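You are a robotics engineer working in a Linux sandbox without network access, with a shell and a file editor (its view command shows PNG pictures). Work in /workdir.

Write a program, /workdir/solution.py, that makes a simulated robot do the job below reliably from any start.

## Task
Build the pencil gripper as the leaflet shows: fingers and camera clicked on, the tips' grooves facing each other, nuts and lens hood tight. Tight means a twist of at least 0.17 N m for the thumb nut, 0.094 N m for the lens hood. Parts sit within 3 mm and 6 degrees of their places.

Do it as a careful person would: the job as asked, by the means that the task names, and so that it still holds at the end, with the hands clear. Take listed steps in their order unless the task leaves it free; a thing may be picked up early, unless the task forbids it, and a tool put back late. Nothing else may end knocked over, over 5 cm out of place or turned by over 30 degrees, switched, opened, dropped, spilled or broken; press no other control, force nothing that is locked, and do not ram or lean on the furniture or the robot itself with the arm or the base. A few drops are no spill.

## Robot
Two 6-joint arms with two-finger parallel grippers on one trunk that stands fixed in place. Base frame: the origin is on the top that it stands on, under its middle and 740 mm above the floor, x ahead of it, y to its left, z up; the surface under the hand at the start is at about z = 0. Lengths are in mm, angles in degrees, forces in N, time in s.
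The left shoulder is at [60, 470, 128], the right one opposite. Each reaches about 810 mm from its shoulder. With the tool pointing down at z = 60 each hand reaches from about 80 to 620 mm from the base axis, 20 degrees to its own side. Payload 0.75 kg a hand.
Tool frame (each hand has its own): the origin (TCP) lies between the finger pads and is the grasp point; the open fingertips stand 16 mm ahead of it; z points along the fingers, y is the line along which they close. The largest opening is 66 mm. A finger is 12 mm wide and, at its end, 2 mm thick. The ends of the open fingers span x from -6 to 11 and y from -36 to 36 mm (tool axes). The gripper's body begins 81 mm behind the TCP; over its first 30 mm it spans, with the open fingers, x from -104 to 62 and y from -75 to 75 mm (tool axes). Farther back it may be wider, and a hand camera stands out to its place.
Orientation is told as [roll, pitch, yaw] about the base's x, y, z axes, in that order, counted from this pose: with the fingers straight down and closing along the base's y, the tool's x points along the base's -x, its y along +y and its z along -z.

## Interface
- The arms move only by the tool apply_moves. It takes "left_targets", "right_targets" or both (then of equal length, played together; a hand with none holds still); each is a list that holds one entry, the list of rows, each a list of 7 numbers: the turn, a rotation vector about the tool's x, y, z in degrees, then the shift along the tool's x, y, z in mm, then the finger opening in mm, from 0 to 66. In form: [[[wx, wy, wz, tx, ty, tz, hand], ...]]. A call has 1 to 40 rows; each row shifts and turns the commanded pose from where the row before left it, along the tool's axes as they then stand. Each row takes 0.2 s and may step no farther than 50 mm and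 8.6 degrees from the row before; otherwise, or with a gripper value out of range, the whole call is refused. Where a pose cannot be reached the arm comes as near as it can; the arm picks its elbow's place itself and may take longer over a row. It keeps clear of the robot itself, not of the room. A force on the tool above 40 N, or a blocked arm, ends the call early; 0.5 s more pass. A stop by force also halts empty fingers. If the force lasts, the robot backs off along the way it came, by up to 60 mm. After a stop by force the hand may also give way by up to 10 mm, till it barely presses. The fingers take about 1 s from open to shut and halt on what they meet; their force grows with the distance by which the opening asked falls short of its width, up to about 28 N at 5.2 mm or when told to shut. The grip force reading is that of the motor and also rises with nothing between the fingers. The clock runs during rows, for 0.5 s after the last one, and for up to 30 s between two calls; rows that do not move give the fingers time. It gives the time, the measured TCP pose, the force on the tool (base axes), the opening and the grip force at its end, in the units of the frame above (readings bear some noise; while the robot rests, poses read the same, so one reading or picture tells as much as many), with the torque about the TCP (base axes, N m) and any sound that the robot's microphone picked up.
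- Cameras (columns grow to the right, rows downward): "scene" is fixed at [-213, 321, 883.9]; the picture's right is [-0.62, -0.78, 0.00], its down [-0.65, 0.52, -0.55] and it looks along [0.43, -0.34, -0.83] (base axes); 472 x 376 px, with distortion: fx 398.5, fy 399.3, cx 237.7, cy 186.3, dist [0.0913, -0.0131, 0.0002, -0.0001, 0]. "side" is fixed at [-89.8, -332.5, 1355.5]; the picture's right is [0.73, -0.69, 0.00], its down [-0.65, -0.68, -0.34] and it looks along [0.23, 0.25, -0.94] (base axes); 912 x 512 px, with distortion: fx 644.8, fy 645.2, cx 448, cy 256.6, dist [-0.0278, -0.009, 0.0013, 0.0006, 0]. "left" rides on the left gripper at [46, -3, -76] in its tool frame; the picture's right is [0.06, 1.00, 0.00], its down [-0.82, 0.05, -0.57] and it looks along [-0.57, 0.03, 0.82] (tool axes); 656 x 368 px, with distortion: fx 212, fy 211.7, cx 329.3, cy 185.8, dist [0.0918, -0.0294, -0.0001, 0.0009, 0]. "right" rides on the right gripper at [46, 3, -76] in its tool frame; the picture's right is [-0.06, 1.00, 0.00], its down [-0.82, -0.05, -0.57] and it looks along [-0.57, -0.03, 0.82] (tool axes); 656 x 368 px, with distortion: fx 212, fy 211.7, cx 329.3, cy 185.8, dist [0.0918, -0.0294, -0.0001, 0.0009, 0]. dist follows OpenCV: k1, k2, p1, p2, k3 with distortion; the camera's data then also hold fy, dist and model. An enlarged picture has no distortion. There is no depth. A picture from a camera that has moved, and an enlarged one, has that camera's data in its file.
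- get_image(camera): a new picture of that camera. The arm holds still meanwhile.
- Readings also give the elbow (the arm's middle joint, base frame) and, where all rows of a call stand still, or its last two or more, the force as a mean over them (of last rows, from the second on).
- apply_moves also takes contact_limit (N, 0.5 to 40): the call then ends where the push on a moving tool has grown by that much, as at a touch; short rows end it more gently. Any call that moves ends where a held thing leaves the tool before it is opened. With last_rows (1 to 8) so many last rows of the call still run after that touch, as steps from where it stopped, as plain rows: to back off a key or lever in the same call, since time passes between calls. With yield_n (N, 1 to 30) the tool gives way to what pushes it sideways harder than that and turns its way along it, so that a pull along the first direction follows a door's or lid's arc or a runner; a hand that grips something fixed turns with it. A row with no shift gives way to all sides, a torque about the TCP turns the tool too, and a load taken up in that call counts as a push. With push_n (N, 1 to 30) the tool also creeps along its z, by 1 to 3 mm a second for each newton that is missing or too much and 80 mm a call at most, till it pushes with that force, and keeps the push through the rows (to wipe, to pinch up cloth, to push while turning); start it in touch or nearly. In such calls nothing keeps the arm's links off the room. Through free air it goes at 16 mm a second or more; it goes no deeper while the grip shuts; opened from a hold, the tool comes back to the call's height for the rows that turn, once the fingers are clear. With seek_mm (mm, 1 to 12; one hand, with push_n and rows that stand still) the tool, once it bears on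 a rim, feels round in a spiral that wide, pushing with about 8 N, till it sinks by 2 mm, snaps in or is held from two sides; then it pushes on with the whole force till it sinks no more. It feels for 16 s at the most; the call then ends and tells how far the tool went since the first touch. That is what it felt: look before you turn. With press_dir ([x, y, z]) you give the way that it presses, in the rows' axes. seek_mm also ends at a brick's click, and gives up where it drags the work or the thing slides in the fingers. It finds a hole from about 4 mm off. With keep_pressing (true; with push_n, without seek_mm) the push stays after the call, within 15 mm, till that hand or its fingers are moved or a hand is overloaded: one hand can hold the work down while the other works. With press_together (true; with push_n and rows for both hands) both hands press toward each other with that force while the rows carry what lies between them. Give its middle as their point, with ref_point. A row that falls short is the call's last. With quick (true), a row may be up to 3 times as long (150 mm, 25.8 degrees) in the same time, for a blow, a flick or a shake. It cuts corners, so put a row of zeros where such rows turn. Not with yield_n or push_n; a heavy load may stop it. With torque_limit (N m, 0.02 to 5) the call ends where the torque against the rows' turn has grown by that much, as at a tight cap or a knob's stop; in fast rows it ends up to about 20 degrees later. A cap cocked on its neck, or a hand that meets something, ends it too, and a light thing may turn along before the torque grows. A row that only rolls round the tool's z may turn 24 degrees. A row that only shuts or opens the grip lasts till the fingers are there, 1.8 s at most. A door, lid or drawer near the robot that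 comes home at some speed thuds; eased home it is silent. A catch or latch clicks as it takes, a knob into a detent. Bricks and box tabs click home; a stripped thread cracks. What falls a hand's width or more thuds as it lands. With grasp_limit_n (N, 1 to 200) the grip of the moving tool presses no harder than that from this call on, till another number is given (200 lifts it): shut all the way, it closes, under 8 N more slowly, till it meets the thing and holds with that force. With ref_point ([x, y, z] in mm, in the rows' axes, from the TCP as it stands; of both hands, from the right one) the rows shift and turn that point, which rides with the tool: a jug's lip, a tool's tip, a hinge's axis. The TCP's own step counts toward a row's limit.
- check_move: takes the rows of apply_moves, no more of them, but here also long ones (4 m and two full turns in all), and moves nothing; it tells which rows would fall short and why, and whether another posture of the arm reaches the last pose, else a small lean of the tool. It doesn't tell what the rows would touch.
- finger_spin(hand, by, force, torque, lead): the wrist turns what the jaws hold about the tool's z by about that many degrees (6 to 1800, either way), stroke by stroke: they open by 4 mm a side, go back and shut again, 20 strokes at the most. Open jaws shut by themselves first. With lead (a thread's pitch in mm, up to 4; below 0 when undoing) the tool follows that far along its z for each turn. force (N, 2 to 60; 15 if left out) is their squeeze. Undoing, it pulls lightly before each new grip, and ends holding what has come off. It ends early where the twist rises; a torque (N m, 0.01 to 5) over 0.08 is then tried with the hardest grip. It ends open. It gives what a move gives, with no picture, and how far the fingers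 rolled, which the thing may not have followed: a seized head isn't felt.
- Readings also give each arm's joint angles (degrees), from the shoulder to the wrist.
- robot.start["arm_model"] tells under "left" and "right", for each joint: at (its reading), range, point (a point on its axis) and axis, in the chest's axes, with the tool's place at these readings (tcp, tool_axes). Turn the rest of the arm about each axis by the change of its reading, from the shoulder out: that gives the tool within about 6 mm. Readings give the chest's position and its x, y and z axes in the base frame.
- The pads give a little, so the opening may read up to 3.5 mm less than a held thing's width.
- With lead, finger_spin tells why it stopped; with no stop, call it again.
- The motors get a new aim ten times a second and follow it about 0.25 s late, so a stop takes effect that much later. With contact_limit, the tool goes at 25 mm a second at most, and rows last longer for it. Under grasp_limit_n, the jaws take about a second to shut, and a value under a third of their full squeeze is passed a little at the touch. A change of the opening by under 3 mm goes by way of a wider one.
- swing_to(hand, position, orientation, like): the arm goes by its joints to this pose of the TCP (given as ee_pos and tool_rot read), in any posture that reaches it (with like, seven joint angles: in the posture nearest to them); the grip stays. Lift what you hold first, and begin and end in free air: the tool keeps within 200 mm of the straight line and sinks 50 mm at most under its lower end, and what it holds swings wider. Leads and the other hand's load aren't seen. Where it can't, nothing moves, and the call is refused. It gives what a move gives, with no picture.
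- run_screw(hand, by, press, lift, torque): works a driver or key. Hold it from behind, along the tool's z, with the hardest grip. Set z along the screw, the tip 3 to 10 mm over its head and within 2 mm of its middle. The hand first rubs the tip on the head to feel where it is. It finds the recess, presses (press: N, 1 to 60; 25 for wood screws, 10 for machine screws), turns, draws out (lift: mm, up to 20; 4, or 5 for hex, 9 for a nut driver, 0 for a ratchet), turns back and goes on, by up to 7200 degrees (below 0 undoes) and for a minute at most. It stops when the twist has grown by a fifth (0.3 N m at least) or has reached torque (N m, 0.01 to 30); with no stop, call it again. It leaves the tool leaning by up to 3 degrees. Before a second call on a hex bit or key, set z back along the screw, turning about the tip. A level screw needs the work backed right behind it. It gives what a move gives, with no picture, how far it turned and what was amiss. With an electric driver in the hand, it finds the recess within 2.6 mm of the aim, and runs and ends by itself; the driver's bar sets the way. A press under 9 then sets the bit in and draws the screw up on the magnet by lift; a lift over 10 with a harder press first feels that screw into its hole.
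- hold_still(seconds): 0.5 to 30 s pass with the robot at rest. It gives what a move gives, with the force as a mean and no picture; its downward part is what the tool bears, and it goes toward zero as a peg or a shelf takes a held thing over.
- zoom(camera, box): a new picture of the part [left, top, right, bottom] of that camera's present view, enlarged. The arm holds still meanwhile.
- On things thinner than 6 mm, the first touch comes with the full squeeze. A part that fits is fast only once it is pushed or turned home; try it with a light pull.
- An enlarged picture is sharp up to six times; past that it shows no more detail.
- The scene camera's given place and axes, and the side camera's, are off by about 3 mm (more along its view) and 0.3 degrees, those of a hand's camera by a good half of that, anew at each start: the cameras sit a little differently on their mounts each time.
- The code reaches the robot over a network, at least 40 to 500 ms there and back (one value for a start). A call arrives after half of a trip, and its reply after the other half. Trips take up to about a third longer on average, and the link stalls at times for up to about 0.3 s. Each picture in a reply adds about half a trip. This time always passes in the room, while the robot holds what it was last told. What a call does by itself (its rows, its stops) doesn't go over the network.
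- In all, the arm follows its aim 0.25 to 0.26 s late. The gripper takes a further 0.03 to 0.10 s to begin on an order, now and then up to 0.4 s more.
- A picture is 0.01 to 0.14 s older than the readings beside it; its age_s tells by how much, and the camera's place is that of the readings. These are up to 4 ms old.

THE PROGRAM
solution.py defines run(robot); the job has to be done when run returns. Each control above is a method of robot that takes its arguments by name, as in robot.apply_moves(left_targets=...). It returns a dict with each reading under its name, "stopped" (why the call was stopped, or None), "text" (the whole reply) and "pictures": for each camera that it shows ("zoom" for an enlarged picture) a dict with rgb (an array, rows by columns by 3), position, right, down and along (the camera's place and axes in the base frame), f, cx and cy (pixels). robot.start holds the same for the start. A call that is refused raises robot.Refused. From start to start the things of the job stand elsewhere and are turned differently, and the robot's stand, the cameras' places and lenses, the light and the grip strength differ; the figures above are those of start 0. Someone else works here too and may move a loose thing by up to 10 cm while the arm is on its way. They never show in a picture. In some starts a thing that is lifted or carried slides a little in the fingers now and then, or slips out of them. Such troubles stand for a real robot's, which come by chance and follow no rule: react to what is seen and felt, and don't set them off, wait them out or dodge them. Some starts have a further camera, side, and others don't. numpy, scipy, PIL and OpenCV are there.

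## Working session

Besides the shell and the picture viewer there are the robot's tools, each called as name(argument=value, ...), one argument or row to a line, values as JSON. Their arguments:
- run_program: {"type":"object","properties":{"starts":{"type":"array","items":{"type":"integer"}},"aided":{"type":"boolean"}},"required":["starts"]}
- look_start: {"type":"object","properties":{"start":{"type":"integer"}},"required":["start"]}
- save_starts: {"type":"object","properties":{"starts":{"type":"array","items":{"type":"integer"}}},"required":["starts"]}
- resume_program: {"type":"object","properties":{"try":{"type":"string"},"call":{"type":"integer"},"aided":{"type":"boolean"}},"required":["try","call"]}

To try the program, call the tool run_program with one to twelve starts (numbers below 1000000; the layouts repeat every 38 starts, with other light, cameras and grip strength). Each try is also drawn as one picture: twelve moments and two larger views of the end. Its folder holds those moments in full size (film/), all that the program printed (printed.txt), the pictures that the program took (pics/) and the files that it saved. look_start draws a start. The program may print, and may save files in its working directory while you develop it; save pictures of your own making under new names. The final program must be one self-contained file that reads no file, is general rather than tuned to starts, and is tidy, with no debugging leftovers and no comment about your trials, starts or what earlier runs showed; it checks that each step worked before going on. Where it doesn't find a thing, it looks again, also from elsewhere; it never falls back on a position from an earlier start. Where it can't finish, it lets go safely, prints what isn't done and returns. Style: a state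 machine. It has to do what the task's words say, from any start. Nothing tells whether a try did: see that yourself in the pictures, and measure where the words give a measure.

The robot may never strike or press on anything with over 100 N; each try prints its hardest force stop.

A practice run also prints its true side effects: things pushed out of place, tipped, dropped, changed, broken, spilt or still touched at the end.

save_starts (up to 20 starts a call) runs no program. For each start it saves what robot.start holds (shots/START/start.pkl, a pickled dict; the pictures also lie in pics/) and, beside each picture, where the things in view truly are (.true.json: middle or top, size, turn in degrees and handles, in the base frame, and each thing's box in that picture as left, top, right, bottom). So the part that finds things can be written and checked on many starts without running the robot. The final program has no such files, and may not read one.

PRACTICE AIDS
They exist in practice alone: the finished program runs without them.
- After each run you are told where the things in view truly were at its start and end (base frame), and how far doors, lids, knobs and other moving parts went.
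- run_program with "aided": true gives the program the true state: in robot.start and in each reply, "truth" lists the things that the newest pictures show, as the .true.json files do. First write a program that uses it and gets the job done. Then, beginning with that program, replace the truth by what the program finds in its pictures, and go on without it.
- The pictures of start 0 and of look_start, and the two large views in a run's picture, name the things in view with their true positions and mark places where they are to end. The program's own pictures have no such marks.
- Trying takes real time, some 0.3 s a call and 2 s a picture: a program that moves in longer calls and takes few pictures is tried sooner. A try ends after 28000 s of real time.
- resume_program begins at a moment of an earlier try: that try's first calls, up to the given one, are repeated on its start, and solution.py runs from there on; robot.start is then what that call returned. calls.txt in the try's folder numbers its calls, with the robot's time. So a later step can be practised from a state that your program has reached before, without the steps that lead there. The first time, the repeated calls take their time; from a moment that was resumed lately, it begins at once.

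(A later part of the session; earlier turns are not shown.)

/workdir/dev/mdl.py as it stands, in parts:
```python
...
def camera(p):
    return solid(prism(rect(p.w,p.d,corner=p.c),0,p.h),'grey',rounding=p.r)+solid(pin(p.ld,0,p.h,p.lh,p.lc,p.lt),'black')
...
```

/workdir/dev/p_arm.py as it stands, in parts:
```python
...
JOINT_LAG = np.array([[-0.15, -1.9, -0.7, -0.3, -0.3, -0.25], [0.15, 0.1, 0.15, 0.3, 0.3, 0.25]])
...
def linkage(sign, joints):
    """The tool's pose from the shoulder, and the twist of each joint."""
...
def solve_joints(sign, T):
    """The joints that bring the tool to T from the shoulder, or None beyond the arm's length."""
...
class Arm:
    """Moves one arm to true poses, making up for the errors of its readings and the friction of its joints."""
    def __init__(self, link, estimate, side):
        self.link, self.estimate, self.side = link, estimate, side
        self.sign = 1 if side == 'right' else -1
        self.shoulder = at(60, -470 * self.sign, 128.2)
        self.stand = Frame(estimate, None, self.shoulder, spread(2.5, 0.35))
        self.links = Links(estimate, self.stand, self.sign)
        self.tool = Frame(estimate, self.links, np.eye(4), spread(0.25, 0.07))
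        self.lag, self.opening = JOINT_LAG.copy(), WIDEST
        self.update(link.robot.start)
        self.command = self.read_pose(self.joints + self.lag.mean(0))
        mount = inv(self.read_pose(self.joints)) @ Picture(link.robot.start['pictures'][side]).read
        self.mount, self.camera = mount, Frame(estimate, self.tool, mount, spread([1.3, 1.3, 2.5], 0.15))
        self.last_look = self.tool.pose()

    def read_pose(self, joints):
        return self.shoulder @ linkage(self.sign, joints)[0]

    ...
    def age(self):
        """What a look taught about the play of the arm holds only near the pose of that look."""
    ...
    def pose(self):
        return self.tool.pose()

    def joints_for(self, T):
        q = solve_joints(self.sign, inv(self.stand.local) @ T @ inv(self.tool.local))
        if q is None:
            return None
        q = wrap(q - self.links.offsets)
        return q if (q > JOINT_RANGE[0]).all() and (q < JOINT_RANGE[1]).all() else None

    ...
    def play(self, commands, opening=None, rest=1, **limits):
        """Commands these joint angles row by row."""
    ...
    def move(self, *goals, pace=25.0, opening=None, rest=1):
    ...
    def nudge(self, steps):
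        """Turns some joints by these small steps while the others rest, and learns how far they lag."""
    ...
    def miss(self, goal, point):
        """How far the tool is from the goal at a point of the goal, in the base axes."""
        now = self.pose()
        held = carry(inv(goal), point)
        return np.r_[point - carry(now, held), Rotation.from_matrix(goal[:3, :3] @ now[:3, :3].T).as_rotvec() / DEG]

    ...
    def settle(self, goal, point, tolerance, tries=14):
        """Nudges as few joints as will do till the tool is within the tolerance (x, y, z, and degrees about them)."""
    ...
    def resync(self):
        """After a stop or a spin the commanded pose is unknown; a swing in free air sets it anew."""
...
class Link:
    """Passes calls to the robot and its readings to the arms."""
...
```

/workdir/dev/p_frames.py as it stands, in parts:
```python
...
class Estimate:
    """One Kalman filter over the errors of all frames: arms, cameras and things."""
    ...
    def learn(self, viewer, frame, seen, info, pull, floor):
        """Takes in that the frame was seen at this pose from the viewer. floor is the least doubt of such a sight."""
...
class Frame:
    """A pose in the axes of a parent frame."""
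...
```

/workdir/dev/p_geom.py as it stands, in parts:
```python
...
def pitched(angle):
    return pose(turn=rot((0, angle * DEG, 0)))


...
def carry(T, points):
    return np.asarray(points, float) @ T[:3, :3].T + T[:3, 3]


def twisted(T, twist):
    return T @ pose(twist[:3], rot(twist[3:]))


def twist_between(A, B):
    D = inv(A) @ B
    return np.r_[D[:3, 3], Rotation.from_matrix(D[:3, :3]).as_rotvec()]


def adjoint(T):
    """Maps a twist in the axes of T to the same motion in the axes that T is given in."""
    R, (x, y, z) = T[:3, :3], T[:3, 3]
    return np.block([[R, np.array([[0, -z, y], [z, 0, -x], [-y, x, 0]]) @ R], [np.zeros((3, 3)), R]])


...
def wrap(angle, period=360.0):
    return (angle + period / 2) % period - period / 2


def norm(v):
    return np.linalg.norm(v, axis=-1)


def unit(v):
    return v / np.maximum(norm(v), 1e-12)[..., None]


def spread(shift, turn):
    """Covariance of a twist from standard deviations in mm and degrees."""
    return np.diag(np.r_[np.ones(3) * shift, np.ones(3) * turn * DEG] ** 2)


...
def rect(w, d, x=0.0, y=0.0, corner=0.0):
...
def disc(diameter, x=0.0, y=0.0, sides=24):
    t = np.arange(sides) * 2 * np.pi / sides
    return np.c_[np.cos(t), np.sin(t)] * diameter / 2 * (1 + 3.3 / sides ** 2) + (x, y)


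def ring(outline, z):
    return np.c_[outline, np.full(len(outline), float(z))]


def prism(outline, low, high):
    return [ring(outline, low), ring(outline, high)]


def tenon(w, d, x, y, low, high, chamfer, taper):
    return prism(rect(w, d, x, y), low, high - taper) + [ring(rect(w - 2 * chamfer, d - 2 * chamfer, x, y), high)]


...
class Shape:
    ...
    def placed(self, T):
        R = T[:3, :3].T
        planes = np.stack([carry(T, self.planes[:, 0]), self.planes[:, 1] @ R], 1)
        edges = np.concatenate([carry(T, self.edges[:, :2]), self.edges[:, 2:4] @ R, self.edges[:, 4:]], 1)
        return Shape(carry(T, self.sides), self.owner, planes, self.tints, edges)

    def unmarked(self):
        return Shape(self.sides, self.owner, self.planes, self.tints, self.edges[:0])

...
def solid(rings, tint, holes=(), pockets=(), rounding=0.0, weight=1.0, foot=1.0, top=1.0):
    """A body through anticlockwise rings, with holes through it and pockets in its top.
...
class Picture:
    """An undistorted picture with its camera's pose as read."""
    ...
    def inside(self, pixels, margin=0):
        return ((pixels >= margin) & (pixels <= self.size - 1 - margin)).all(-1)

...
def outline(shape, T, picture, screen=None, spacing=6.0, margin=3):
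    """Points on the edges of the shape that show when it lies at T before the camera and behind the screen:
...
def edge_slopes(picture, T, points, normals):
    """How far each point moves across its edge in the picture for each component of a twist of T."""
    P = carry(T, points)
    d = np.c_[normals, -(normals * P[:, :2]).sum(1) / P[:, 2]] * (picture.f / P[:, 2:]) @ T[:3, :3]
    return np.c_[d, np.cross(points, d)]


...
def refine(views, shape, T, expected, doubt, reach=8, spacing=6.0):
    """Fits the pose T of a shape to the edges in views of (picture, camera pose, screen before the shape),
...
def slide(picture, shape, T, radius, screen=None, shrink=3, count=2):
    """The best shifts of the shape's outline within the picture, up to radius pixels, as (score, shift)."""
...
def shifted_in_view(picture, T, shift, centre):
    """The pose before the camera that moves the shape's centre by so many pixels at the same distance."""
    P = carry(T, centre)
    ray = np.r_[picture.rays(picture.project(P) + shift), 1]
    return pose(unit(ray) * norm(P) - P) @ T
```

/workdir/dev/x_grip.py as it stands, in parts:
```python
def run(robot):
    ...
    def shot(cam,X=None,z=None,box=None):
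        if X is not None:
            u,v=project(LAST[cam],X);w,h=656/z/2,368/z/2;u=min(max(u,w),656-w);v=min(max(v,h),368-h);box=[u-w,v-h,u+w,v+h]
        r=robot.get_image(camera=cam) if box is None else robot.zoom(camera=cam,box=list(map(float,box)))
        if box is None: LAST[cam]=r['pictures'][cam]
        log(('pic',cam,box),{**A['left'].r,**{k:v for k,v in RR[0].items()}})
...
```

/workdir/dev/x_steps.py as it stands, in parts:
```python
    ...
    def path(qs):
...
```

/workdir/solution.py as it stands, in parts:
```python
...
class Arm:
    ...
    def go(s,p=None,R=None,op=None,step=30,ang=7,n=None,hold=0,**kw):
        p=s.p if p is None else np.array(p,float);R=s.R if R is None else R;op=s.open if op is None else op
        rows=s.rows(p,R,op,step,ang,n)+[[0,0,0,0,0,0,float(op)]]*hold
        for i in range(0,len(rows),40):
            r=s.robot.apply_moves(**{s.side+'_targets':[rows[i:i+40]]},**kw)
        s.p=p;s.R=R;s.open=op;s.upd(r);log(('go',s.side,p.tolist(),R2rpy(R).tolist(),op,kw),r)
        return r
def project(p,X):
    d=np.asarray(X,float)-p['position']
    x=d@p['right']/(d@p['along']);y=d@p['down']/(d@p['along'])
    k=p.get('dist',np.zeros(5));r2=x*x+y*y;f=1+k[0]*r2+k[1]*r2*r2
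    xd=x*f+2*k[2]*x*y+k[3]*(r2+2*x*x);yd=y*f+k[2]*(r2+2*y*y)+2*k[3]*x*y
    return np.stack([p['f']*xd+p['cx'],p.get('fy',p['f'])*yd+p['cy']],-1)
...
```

```bash
cd /workdir/dev; cat > p_parts.py <<'E'
from p_arm import *

# ---------------------------------------------------------------- the kit
# The axes of the base: x along its studs, y toward the camera post, z up. A part's origin is under its middle.

PLATE = rect(110, 56, corner=8)


def block(w, d, low, high, tint, x=0.0, y=0.0, **more):
    return solid(prism(rect(w, d, x, y), low, high), tint, **more)


def tube(outer, inner, low, high, tint, **more):
    return solid(prism(disc(outer), low, high), tint, [prism(disc(inner), low, high)], **more)


def plate(low, high, tint, openings, bore=6.7, rounding=0.45, **more):
    holes = [disc(bore, x, 0, 16) for x in (-46, 46)] + openings
    return solid(prism(PLATE, low, high), tint, [prism(hole, low, high) for hole in holes], rounding=rounding, **more)


def base_shape():
    return (block(150, 116, 0, 7.5, 'black', y=8, rounding=0.5, weight=0.25)
            + solid(prism(disc(40, sides=12), 7.5, 22), 'metal', weight=0)
            + solid(prism(PLATE, 21.7, 28), 'metal', rounding=0.45)
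            + block(25.9, 33, 21.7, 27.8, 'metal', y=44.5, rounding=0.45)
            + solid(tenon(10.05, 10.05, 0, 48.1, 27.8, 43.9, 1.5, 2.35), 'metal')
            + solid(prism(rect(36.7, 36.7), 28, 32.8), 'black', [prism(rect(31.3, 31.3), 28, 32.8)], rounding=0.3)
            + block(9.05, 42.8, 28, 35.7, 'white', x=28, pockets=[prism(rect(3.2, 37, 28), 29, 35.7)])
            + sum(solid(pin(5.75, x, 28, 93.1, 0.85, 1.6), 'metal') for x in (-46.05, 46.05))
            + sum(solid(prism(disc(9, x, y, 12), 7.5, 9), 'metal', foot=0) for x in (-64.1, 64.1) for y in (-40.05, 40.05)))


def board_shape():
    return block(2.5, 36, 0, 26, 'green') + sum(
        block(1.5, 10, 9, 22, 'black', x=2 * k, y=-7 * k) + block(1.8, 9.9, 12.8, 16.9, 'metal', x=2.15 * k, y=8 * k)
        for k in (-1, 1))


def motor_shape():
    return (block(29.8, 29.8, 0, 6.2, 'metal', rounding=1.2, top=0) + block(29.8, 29.8, 6.2, 23.8, 'black', rounding=1.2)
            + block(29.8, 29.8, 23.8, 30.3, 'metal', rounding=1.2, foot=0) + solid(pin(5.8, 0, 30.3, 56, 1.4, 2.3), 'metal'))


def guide_shape():
    return (solid(prism(PLATE, 0, 5), 'blue', [prism(disc(8, sides=16), 0, 5)], rounding=0.45, top=0)
            + plate(5, 16, 'blue', [rect(76.3, 48.4)], foot=0)
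            + sum(block(21, 18.75, 5, 14.9, 'blue', x=x, rounding=0.45) for x in (-27.7, 27.7)))


def pinion_shape():
    tooth = [(9.2, -1.1), (11.85, -1.1), (13.75, -0.48), (13.75, 0.48), (11.85, 1.1), (9.2, 1.1)]
    teeth = np.concatenate([tooth @ rot((0, 0, angle * DEG))[:2, :2].T for angle in range(15, 360, 30)])
    return solid(prism(teeth, 0, 10), 'brass', [prism(disc(7), 0, 10)])


def jaw_shape():
    tooth = [(-2.02, -2.22), (-0.54, -6.6), (0.54, -6.6), (2.02, -2.22)]
    teeth = [(x + 2 * np.pi * k, y) for k in range(-4, 5) for x, y in tooth]
    return (solid(prism(np.array([(-32, 6.5), (-32, -2.22), *teeth, (32, -2.22), (32, 6.5)]), 0, 9.9), 'grey')
            + solid(tenon(12, 9, -16, 2.1, 9.9, 34, 1.45, 2.35), 'grey'))


def finger_shape():
    return (block(18.75, 15.7, 0, 16.7, 'white', y=10, rounding=0.65) + block(12, 19.1, 0, 16.7, 'white', y=-7.3, rounding=0.65)
            + solid(tenon(8, 12, 0, -8.95, 16.7, 52, 1.45, 2.25), 'white'))


def tip_shape():
    head = np.array([(-7.35, 15.7), (7.35, 15.7), (7.35, 19.15), (4.2, 23), (7.35, 26.9), (7.35, 30), (-2.1, 30), (-7.35, 23.9)])
    return (block(14.4, 18.1, 0, 15.7, 'red', rounding=0.6, top=0)
            + solid([np.insert(head, 1, y, axis=1) for y in (9.2, -9.2)], 'red', rounding=0.3))


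class Kind:
    """A sort of part. It looks the same again after a turn of period degrees (0: it is round).
    grip is the point between the finger ends, width the part's there along its y, and rest what it comes on."""

    def __init__(self, name, shape, period, grip, width, rest=None):
        self.name, self.shape, self.period, self.grip, self.width, self.rest = name, shape, period, np.array(grip, float), width, rest
        self.low, self.high = shape.corners().min(0), shape.corners().max(0)
        self.centre, self.radius = (self.low + self.high) / 2, norm(self.high - self.low) / 2


BASE = Kind('base', base_shape(), 360, (0, 0, 0), 0)
BOARD = Kind('driver board', board_shape(), 180, (0, 0, 12), 36, block(40.1, 56, -5, 7.65, 'wood', rounding=0.45))
MOTOR = Kind('motor', motor_shape(), 90, (0, 0, 14), 29.8)
RING = Kind('light ring', plate(0, 8, 'mint', [rect(76, 48.1)], 6.4), 180, (0, 0, 2), 56)
SHELL = Kind('motor shell', plate(0, 24, 'black', [rect(76.1, 48.1)], 6.9), 180, (0, 0, 10), 56)
GUIDE = Kind('jaw guide', guide_shape(), 180, (0, 0, 4), 56)
PINION = Kind('pinion', pinion_shape(), 30, (0, 0, 2.5), 26.8)
JAW = Kind('toothed jaw', jaw_shape(), 360, (-16, 2.1, 16), 9)
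COVER = Kind('slotted cover', plate(0, 6, 'metal', [rect(57.8, 10.6, 0, y) for y in (-19.1, 19.1)] + [disc(16.75)], 6.8, 0.3),
             180, (0, 0, 1.3), 56, block(70.1, 40.3, -12, 0, 'wood'))
BEARING = Kind('ball bearing', tube(15.5, 7.15, 0, 9.5, 'metal', rounding=0.5) + tube(13.7, 9.65, 9.5, 9.55, 'red', foot=0),
               0, (0, 0, 4), 15.5)
NUT = Kind('thumb nut', solid(prism(disc(13.7), 0, 12.15), 'brass') + tube(23.7, 6.6, 12.15, 24, 'brass'), 0, (0, 0, 11), 23.7)
FINGER = Kind('gripper finger', finger_shape(), 360, (0, -8.95, 24), 12)
TIP = Kind('grooved tip', tip_shape(), 360, (0, 0, 10), 18.3)
POST = Kind('camera post', block(18.75, 18.75, 0, 40, 'orange', rounding=1.05) + solid(tenon(8.95, 8.95, 0, 0, 40, 49, 1.45, 2.2), 'orange'),
            90, (0, 0, 26), 18.75)
CAMERA = Kind('camera', solid(prism(rect(28.05, 28.05, corner=4.25), 0, 23.9), 'grey', rounding=0.25)
              + solid(pin(11.45, 0, 23.9, 30.7, 0.9, 1.2), 'black'), 90, (0, 0, 11), 28)
HOOD = Kind('lens hood', tube(21.8, 12.45, 0, 13.9, 'black'), 0, (0, 0, 2.5), 21.8)


class Step:
    """A part's seat on the base, the height of its origin when it first meets what takes it, and the step of that."""

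    def __init__(self, kind, seat, entry, on=None):
        self.kind, self.seat, self.entry, self.on = kind, seat, entry, on


STEPS = [Step(BOARD, at(28, 0, 28), 35.7), Step(MOTOR, at(0, 0, 28), 32.8),
         Step(RING, at(0, 0, 28), 93.1), Step(SHELL, at(0, 0, 36), 93.1), Step(GUIDE, at(0, 0, 60), 93.1),
         Step(PINION, at(0, 0, 65), 84, on=1),
         Step(JAW, at(0, 16.9, 65), 76, on=4), Step(JAW, at(0, -16.9, 65, 180), 76, on=4),
         Step(COVER, at(0, 0, 76), 99), Step(BEARING, at(0, 0, 75), 84, on=1),
         Step(NUT, at(-46, 0, 82), 93.1), Step(NUT, at(46, 0, 82), 93.1),
         Step(FINGER, at(-16, 9, 82.5), 99, on=6), Step(FINGER, at(16, -9, 82.5, 180), 99, on=7),
         Step(TIP, at(-16, 0, 120), 134.5, on=12), Step(TIP, at(16, 0, 120, 180), 134.5, on=13),
         Step(POST, at(0, 48.1, 28), 43.9), Step(CAMERA, at(0, 48.1, 68), 77, on=16), Step(HOOD, at(0, 48.1, 92), 98.7, on=17)]


# ---------------------------------------------------------------- the gripper

def finger_rings(levels):
    return [ring(rect(front - back, outer - inner, (front + back) / 2, (inner + outer) / 2), z)
            for z, back, front, inner, outer in levels]


FINGER_END = solid(finger_rings([(-30, -17.4, 17.55, 4.35, 22.35), (16, -1.37, 8.63, -0.1, 1.55)]), 'black', foot=0)
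FINGER_ROOT = solid(finger_rings([(-70, -22, 27, 4, 32), (-52, -26, 31, 4, 34), (-44, -23, 28.5, 4, 34),
                                  (-38, -20, 24, 4, 32), (-30, -17, 15, 4, 24)]), 'black', weight=0)


def both_fingers(shape, width):
    one = shape.placed(at(y=width / 2))
    return one + one.placed(np.diag([1.0, -1, 1, 1]))
E
cat > p_sight.py <<'E'
from p_parts import *

# ---------------------------------------------------------------- looking

class Thing(Frame):
    """A frame with the shape of its kind; while it stands as it came, its rest belongs to that."""

    def __init__(self, estimate, kind, parent, local, doubt, resting=False):
        super().__init__(estimate, parent, local, doubt)
        self.kind, self.resting = kind, resting

    def shape(self):
        return self.kind.shape + self.kind.rest if self.resting else self.kind.shape


def trial_twists(picture, shape, T, doubt, step, period):
    """Twists that cover the doubt of the pose as far as shifts within the picture don't, step pixels apart;
    also the twist for a shift of a pixel and how far such shifts may go."""
    corners = shape.corners()[::max(1, len(shape.corners()) // 40)]
    slopes = np.stack([edge_slopes(picture, T, corners, np.tile(way, (len(corners), 1))) for way in np.eye(2)], 1)
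    mean = slopes.mean(0)
    shifts = mean @ doubt @ mean.T
    per_pixel = doubt @ mean.T @ np.linalg.inv(shifts)
    values, axes = np.linalg.eigh(doubt - per_pixel @ mean @ doubt)
    rest = axes * np.sqrt(np.maximum(values, 0))
    _, sizes, ways = np.linalg.svd((slopes - mean).reshape(-1, 6) @ rest / np.sqrt(len(corners)), full_matrices=False)
    twists = np.zeros((1, 6))
    for size, way in zip(sizes[:2], ways):
        twist = rest @ way
        far = min(2.5, (period or 360) * DEG / 2 / max(abs(twist[5]), 1e-9))
        count = min(int(far * size / step + 0.5), 18)
        twists = (twists[:, None] + np.linspace(-far, far, 2 * count + 1)[:, None] * twist * (count > 0)).reshape(-1, 6)
    return twists, per_pixel, 3 * np.sqrt(np.linalg.eigvalsh(shifts).max())


def locate(picture, shape, T, doubt, screen, period=360):
    """The best fit of a shape that is expected at T before the camera."""
    middle = pose((shape.corners().min(0) + shape.corners().max(0)) / 2)
    centred, A = shape.placed(inv(middle)), adjoint(inv(middle))
    size = norm(centred.corners()).max() * picture.f / norm((T @ middle)[:3, 3])
    shrink = int(np.clip(size / 35, 1, 4))
    twists, per_pixel, radius = trial_twists(picture, centred, T @ middle, A @ doubt @ A.T, 1.5 * shrink + 1, period)
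    starts = [T]
    if radius > 6 or len(twists) > 1:
        found = []
        for twist in twists:
            trial = twisted(T @ middle, twist)
            for score, shift in slide(picture, centred, trial, min(radius + 4, 260), screen, shrink):
                moved = twisted(T @ middle, twist + per_pixel @ shift)
                wanted = picture.project(trial[:3, 3]) + shift
                moved = shifted_in_view(picture, moved, wanted - picture.project(moved[:3, 3]), np.zeros(3))
                found.append((score - 0.03 * (norm(shift) / (radius + 4)) ** 2, moved @ inv(middle)))
        starts = [start for _, start in sorted(found, key=lambda each: -each[0])[:3]] or starts
    spacing = np.clip(size / 25, 2.5, 6)
    fits = [refine([(picture, np.eye(4), screen)], shape, start, T, doubt, 3 + 2 * shrink, spacing) for start in starts]
    return max(fits, key=lambda fit: fit.quality)


class Eye:
    """A camera: takes enlarged pictures of things and lets the estimate learn from them."""

    def __init__(self, cell, name, arm=None):
        self.cell, self.name, self.arm = cell, name, arm
        self.data = cell.link.robot.start['pictures'][name]
        self.plain = Picture(self.data)
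        self.frame = arm.camera if arm else Frame(cell.estimate, None, self.plain.read, spread([2.5, 2.5, 5], 0.3))

    def pixels(self, points):
        """Where points of the base frame lie in the plain picture, lens and all."""
        seen = carry(inv(self.frame.pose()), points)
        rays = np.clip(seen[:, :2] / np.maximum(seen[:, 2:], 5), -1.6, 1.6)
        k, r2 = self.data['dist'], (rays ** 2).sum(1, keepdims=True)
        return rays * (1 + k[0] * r2 + k[1] * r2 ** 2) * self.plain.f + self.plain.centre

    def take(self, box=None):
        """A picture of the box, or the plain one."""
        if box is None:
            data = self.cell.link.call('get_image', camera=self.name)['pictures'][self.name]
        else:
            data = self.cell.link.call('zoom', camera=self.name, box=[float(side) for side in box])['pictures']['zoom']
        picture = Picture(data)
        read = self.arm.read_pose(self.arm.joints) @ self.arm.mount if self.arm else self.plain.read
        picture.turn = pose(turn=read[:3, :3].T @ picture.read[:3, :3])
        if self.arm:
            self.arm.age()
        return picture

    def aim(self, points, margin=0.0, most=5.0):
        """An enlarged picture that holds the points with a margin in mm."""
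        pixels, size = self.pixels(points), self.plain.size
        pad = margin * self.plain.f / norm(points - self.frame.pose()[:3, 3]).min() + 3
        low, high = np.clip(pixels.min(0) - pad, 0, size), np.clip(pixels.max(0) + pad, 0, size)
        half = size / 2 * np.clip(((high - low) / size).max(), 1 / most, 1)
        if half[0] > 0.36 * size[0]:
            return self.take()
        middle = np.clip((low + high) / 2, half, size - half)
        return self.take([*(middle - half), *(middle + half)])

    def screen(self, picture, but=()):
        """All that may hide a thing in the picture, in the camera's axes."""
        seen_from, shapes = inv(self.frame.pose() @ picture.turn), []
        for arm in self.cell.arms:
            if arm not in but and (arm is self.arm or self.arm is None):
                shapes.append(both_fingers(FINGER_END + FINGER_ROOT, arm.width).placed(seen_from @ arm.pose()))
        for thing in self.cell.things:
            centre = carry(seen_from @ thing.pose(), thing.kind.centre)
            if thing not in but and centre[2] > 10 and picture.inside(picture.project(centre), -1.5 * thing.kind.radius * picture.f / centre[2]):
                shapes.append(thing.shape().unmarked().placed(seen_from @ thing.pose()))
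        return sum(shapes) if shapes else None

    def floor(self, picture, frame, centre):
        """The least doubt of one sight, as the shapes are only known so well; most of it lies along the view."""
        ray = (inv(frame.pose()) @ self.frame.pose())[:3, 3] - centre
        doubt = spread(0.06 + 0.3 * norm(ray) / picture.f, 0.15)
        doubt[:3, :3] += np.outer(ray, ray) * 0.003 ** 2
        return adjoint(pose(centre)) @ doubt @ adjoint(pose(centre)).T

    def fit(self, picture, thing):
        T = inv(self.frame.pose() @ picture.turn) @ thing.pose()
        doubt = self.cell.estimate.doubt(self.frame, thing) + self.floor(picture, thing, thing.kind.centre)
        return locate(picture, thing.shape(), T, doubt, self.screen(picture, [thing]), thing.kind.period)

    def accept(self, picture, frame, fit, centre):
        self.cell.estimate.learn(self.frame, frame, picture.turn @ fit.T, fit.info, fit.pull, self.floor(picture, frame, centre))

    def see(self, picture, thing, least=0.45):
        """Fits the thing to the picture and, if it shows there, learns from that."""
        fit = self.fit(picture, thing)
        shown = fit.quality >= least and fit.count >= 20
        if shown:
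            self.accept(picture, thing, fit, thing.kind.centre)
        return shown

    def look(self, thing, margin=4.0, least=0.45):
        return self.see(self.aim(carry(thing.pose(), thing.shape().corners()), margin), thing, least)

    def see_fingers(self, picture):
        """The fingers' outline tells how the camera sits on the hand."""
        arm = self.arm
        T = inv(self.frame.pose() @ picture.turn) @ arm.pose()
        fit = locate(picture, both_fingers(FINGER_END, arm.width), T, self.cell.estimate.doubt(self.frame, arm.tool) + spread(0.1, 0.05),
                     both_fingers(FINGER_ROOT, arm.width).placed(T))
        if fit.quality > 0.4:
            self.accept(picture, arm.tool, fit, np.zeros(3))
        return fit.quality > 0.4


class Cell:
    """The robot and all that it knows of its table."""

    def __init__(self, robot):
        self.link, self.estimate, self.things = Link(robot), Estimate(), []
        self.arms = self.link.arms = [Arm(self.link, self.estimate, side) for side in ('left', 'right')]
        for arm in self.arms:
            arm.eye = Eye(self, arm.side, arm)
        self.fixed = [Eye(self, name) for name in ('side', 'scene') if name in robot.start['pictures']]

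    def add(self, kind, T, doubt, resting=False):
        self.things.append(Thing(self.estimate, kind, None, T, doubt, resting))
        return self.things[-1]


def on_table(shift, turn):
    return spread([shift, shift, 0.05], [0.05, 0.05, turn])
E
cat > build.py <<'E'
# build.py [extra dev files...]: concatenates the parts into ../solution.py
import sys,re,os
parts=[p for p in 'p_geom p_frames p_arm p_parts p_sight p_find p_plan p_job'.split() if os.path.exists(f'/workdir/dev/{p}.py')]
out=''
for p in parts+sys.argv[1:]:
    s=open(f'/workdir/dev/{p}.py').read();s=re.sub(r'^from [px]_\w+ import \*\n+','',s,flags=re.M)
    out+=s.rstrip('\n')+'\n\n\n'
open('/workdir/solution.py','w').write(out.rstrip('\n')+'\n')
compile(out,'solution.py','exec');print(out.count('\n'),'lines')
E
cat > x_debug.py <<'E'
from p_sight import *
# dev only: trace to trace.txt and overlays to ov/
import os,time,pickle
np.set_printoptions(precision=2,suppress=True,linewidth=200)
_T=open('trace.txt','w');_N=[0,0,0.];_T0=time.process_time()
def say(*a): print(f'[{_N[0]}]',*a,file=_T,flush=True)
def tw(t): return np.r_[t[:3],t[3:]/DEG].round(2)
_call=Link.call
def call(self,name,**k):
    r=_call(self,name,**k);_N[0]+=1
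    if name in('apply_moves','finger_spin','hold_still','swing_to'):
        s=k.get('hand') or ('left' if 'left_targets' in k else 'right');a=[x for x in self.arms if x.side==s][0]
        more=[l for l in r['text'].split('\n') if not l.startswith(('left','right','chest','t:'))]
        qc=solve_joints(a.sign,inv(a.shoulder)@a.command)
        say('    ',name[:5],s[0],len(k.get(s+'_targets',[[]])[0]),a.pose()[:3,3].round(1),'lag',None if qc is None else wrap(qc-a.joints).round(2),'F',r[s+'_contact_force'],'Mz',r[s+'_wrist_torque'][2],'w',a.width,'g',r[s+'_grasp_force'],{x:v for x,v in k.items() if not x.endswith('targets') and name!='swing_to'} or '',*more)
    return r
Link.call=call
def draw(picture,shape,T,screen,name,T0=None):
    im=(255*(picture.rgb/255.)**.7).astype(np.uint8)
    for X,c in((T0,(255,0,255)),(T,(0,255,255))):
        if X is None: continue
        pts=outline(shape,X,picture,screen,3 if X is T else 7)[0]
        for u,v in picture.project(carry(X,pts)).round().astype(int):
            if 0<=v<im.shape[0] and 0<=u<im.shape[1]: im[v,u]=c
    _N[1]+=1;cv2.imwrite(f'ov_{_N[0]:04d}_{_N[1]:03d}_{name.split()[-1]}.jpg',im[...,::-1],[1,92])
_fit=Eye.fit
def fit(self,picture,thing):
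    t=time.process_time();T0=inv(self.frame.pose()@picture.turn)@thing.pose();f=_fit(self,picture,thing)
    say('  fit',self.name,thing.kind.name,'q %.2f n %d f %.0f'%(f.quality,f.count,picture.f),'moved',tw(twist_between(T0,f.T)),'%.1fs'%(time.process_time()-t))
    draw(picture,thing.shape(),f.T,self.screen(picture,[thing]),thing.kind.name,T0);return f
Eye.fit=fit
def calib(a): say('  calib',a.side,a.links.offsets.round(2),tw(twist_between(a.shoulder,a.stand.local)),tw(twist_between(a.mount,a.camera.local)),tw(twist_between(np.eye(4),a.tool.local)))
E
cat > x_t1.py <<'E'
from x_debug import *
def watching(point,yaw,distance,lean=0,off=-0.2):
    T=at(yaw=yaw)@DOWN@pitched(lean);return pose(point-carry(T,np.array([46.6,0,-75.9])+unit(np.array([off,0,1]))*distance))@T
def run(robot):
    c=Cell(robot);L,R=c.arms
    base=c.add(BASE,at(265,-55,0,-90),spread([10,10,.05],[.02,.02,1]))
    for e in c.fixed[:1]: e.look(base,20)
    for a in c.arms:
        say('fingers',a.eye.see_fingers(a.eye.take([200,95,456,239])));calib(a);a.resync()
    L.move(at(250,300,250)@DOWN)
    for a in(R,L):
        for yaw,d,lean in((0,260,0),(90,200,0),(-90,200,0),(0,200,20)):
            T=watching(carry(base.pose(),[0,0,40]),yaw,d,lean)
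            if a.joints_for(T) is None: say('no reach');continue
            a.move(T,pace=35,rest=2);a.eye.look(base,25 if d>250 else 5);calib(a)
        a.move(at(250,-300*a.sign,250)@DOWN,pace=35)
    say(base.pose())
    # fine positioning
    for k in range(8):
        G=at(300+k*3,-150-k*5,120,k*25-90)@DOWN;R.move(pose((0,0,25))@G);R.move(G,pace=8);p=carry(G,[0,0,30]);n=_N[0]
        ok=R.settle(G,p,[.35,.35,1.2,.8,.8,.4]);say('settled',ok,_N[0]-n,R.miss(G,p));R.nudge(np.array([0,.6,0,0,0,0]));say('   shoulder',R.miss(G,p))
    say(R.lag)
    # press on the table
    G=at(330,-220,40)@DOWN;R.move(pose((0,0,60))@G,opening=0);R.move(G,pace=10)
    for z in(24,20,18,16,14,12,8,4,0,-5,-10,-15,-20):
        q=R.joints_for(at(330,-220,z)@DOWN);R.play([q+R.lag[1]*[0,1,1,0,0,0]],rest=3);say('z',z,R.pose()[:3,3],c.link.reply['right_mean force'])
    R.move(G);R.move(at(330,-220,25)@DOWN)
    q=R.joints_for(at(330,-220,-10)@DOWN);R.play([q],contact_limit=6);R.play([],rest=3);R.move(G);R.resync()
    R.move(at(330,-220,25)@DOWN);R.play([],rest=8,push_n=10);R.play([],rest=3);R.move(G);R.resync();R.move(at(330,-220,200)@DOWN)
E
python build.py x_debug x_t1
```

```text
1045 lines
```

```bash
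cd /workdir/dev; mkdir -p /tmp/fake; cat > fake.py <<'E'
# crude stand-in robot, to catch slips of the pen before a real try
import sys,pickle,os,runpy;sys.path.insert(0,'/workdir/dev')
from p_arm import *
class Fake:
    class Refused(Exception): pass
    def __init__(s):
        s.start=pickle.load(open('/workdir/shots/0/start.pkl','rb'));s.r={k:v for k,v in s.start.items() if k!='pictures'};s.r['stopped']=None;s.r['text']=''
        s.T={a:at(60,-470*g,128.2)@linkage(g,np.delete(s.r[a+'_joint angles'],2))[0] for a,g in(('left',-1),('right',1))}
    def out(s):
        for a,g in(('left',-1),('right',1)):
            q=solve_joints(g,inv(at(60,-470*g,128.2))@s.T[a]);q=q-JOINT_LAG.mean(0);T=at(60,-470*g,128.2)@linkage(g,q)[0]
            s.r[a+'_joint angles']=np.insert(q,2,0);s.r[a+'_ee_pos']=T[:3,3];s.r[a+'_tool_rot']=Rotation.from_matrix((T@DOWN)[:3,:3]).as_euler('xyz',degrees=True);s.r[a+'_mean force']=[0,0,0]
        return dict(s.r)
    def apply_moves(s,**k):
        for a in s.T:
            for row in k.get(a+'_targets',[[]])[0]:
                assert norm(np.array(row[:3]))<8.6 and norm(np.array(row[3:6]))<50
                s.T[a]=twisted(s.T[a],np.r_[row[3:6],np.array(row[:3])*DEG]);s.r[a+'_gripper_width']=row[6]
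        return s.out()
    def swing_to(s,**k): return s.out()
    finger_spin=hold_still=swing_to
    def pic(s,c):
        p=dict(s.start['pictures'][c])
        if c in s.T:
            T0=pose(s.start[c+'_ee_pos'],Rotation.from_euler('xyz',s.start[c+'_tool_rot'],degrees=True).as_matrix())@DOWN;D=(s.T[c]@inv(T0))[:3,:3]
            for k in('right','down','along'): p[k]=D@p[k]
        return p
    def get_image(s,camera): return {'pictures':{camera:s.pic(camera)}}
    def zoom(s,camera,box): return {'pictures':{'zoom':s.pic(camera)}}
os.chdir('/tmp/fake');runpy.run_path('/workdir/solution.py')['run'](Fake());print('ran')
E
python fake.py; tail -3 /tmp/fake/trace.txt
```

```text
ran
[85]      apply r 2 [ 331.9 -218.2   41.9] lag [-0.01 -0.9  -0.27  0.    0.03 -0.03] F [-0.1, -0.1, -0.7] Mz -0.01 w 0.0 g 0.1  
[86]      swing r 0 [ 331.9 -218.2   41.9] lag [-0.01 -0.9  -0.27  0.    0.03 -0.03] F [-0.1, -0.1, -0.7] Mz -0.01 w 0.0 g 0.1  
[87]      apply r 10 [ 331.1 -219.   202.3] lag [-0.01 -0.89 -0.29 -0.    0.03 -0.03] F [-0.1, -0.1, -0.7] Mz -0.01 w 0.0 g 0.1  
```

```bash
cd /workdir && ls dev && wc -l dev/p_*.py dev/x_*.py
```

```text
anf.py
anf2.py
anlag.py
anq.py
anst.py
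armfit.py
armfit2.py
ba.py
build.py
fake.py
fing.py
fixp.py
gba.pkl
gba.py
gba2.pkl
gba_old.pkl
init_fit.py
leaf_00.png
leaf_01.png
leaf_10.png
leaf_11.png
leaf_20.png
leaf_21.png
leaflet.png
lib0.py
m.py
mdl.py
mkviews.py
mont.py
mont2.py
ortho.py
p_arm.py
p_frames.py
p_geom.py
p_parts.py
p_sight.py
par_base.pkl
par_bearing.pkl
par_board.pkl
par_camera.pkl
par_cover.pkl
par_finger.pkl
par_guide.pkl
par_hood.pkl
par_jaw.pkl
par_motor.pkl
par_nut.pkl
par_pinion.pkl
par_post.pkl
par_ring.pkl
par_shell.pkl
par_tip.pkl
pixo.py
reinit.py
rel.pkl
show.py
stitch.py
top.py
u.py
views.pkl
vis.py
x_debug.py
x_grip.py
x_grip2.py
x_steps.py
x_t1.py
  234 dev/p_arm.py
   66 dev/p_frames.py
  377 dev/p_geom.py
  139 dev/p_parts.py
  164 dev/p_sight.py
   32 dev/x_debug.py
   29 dev/x_grip.py
   14 dev/x_grip2.py
   28 dev/x_steps.py
   29 dev/x_t1.py
 1112 total
```

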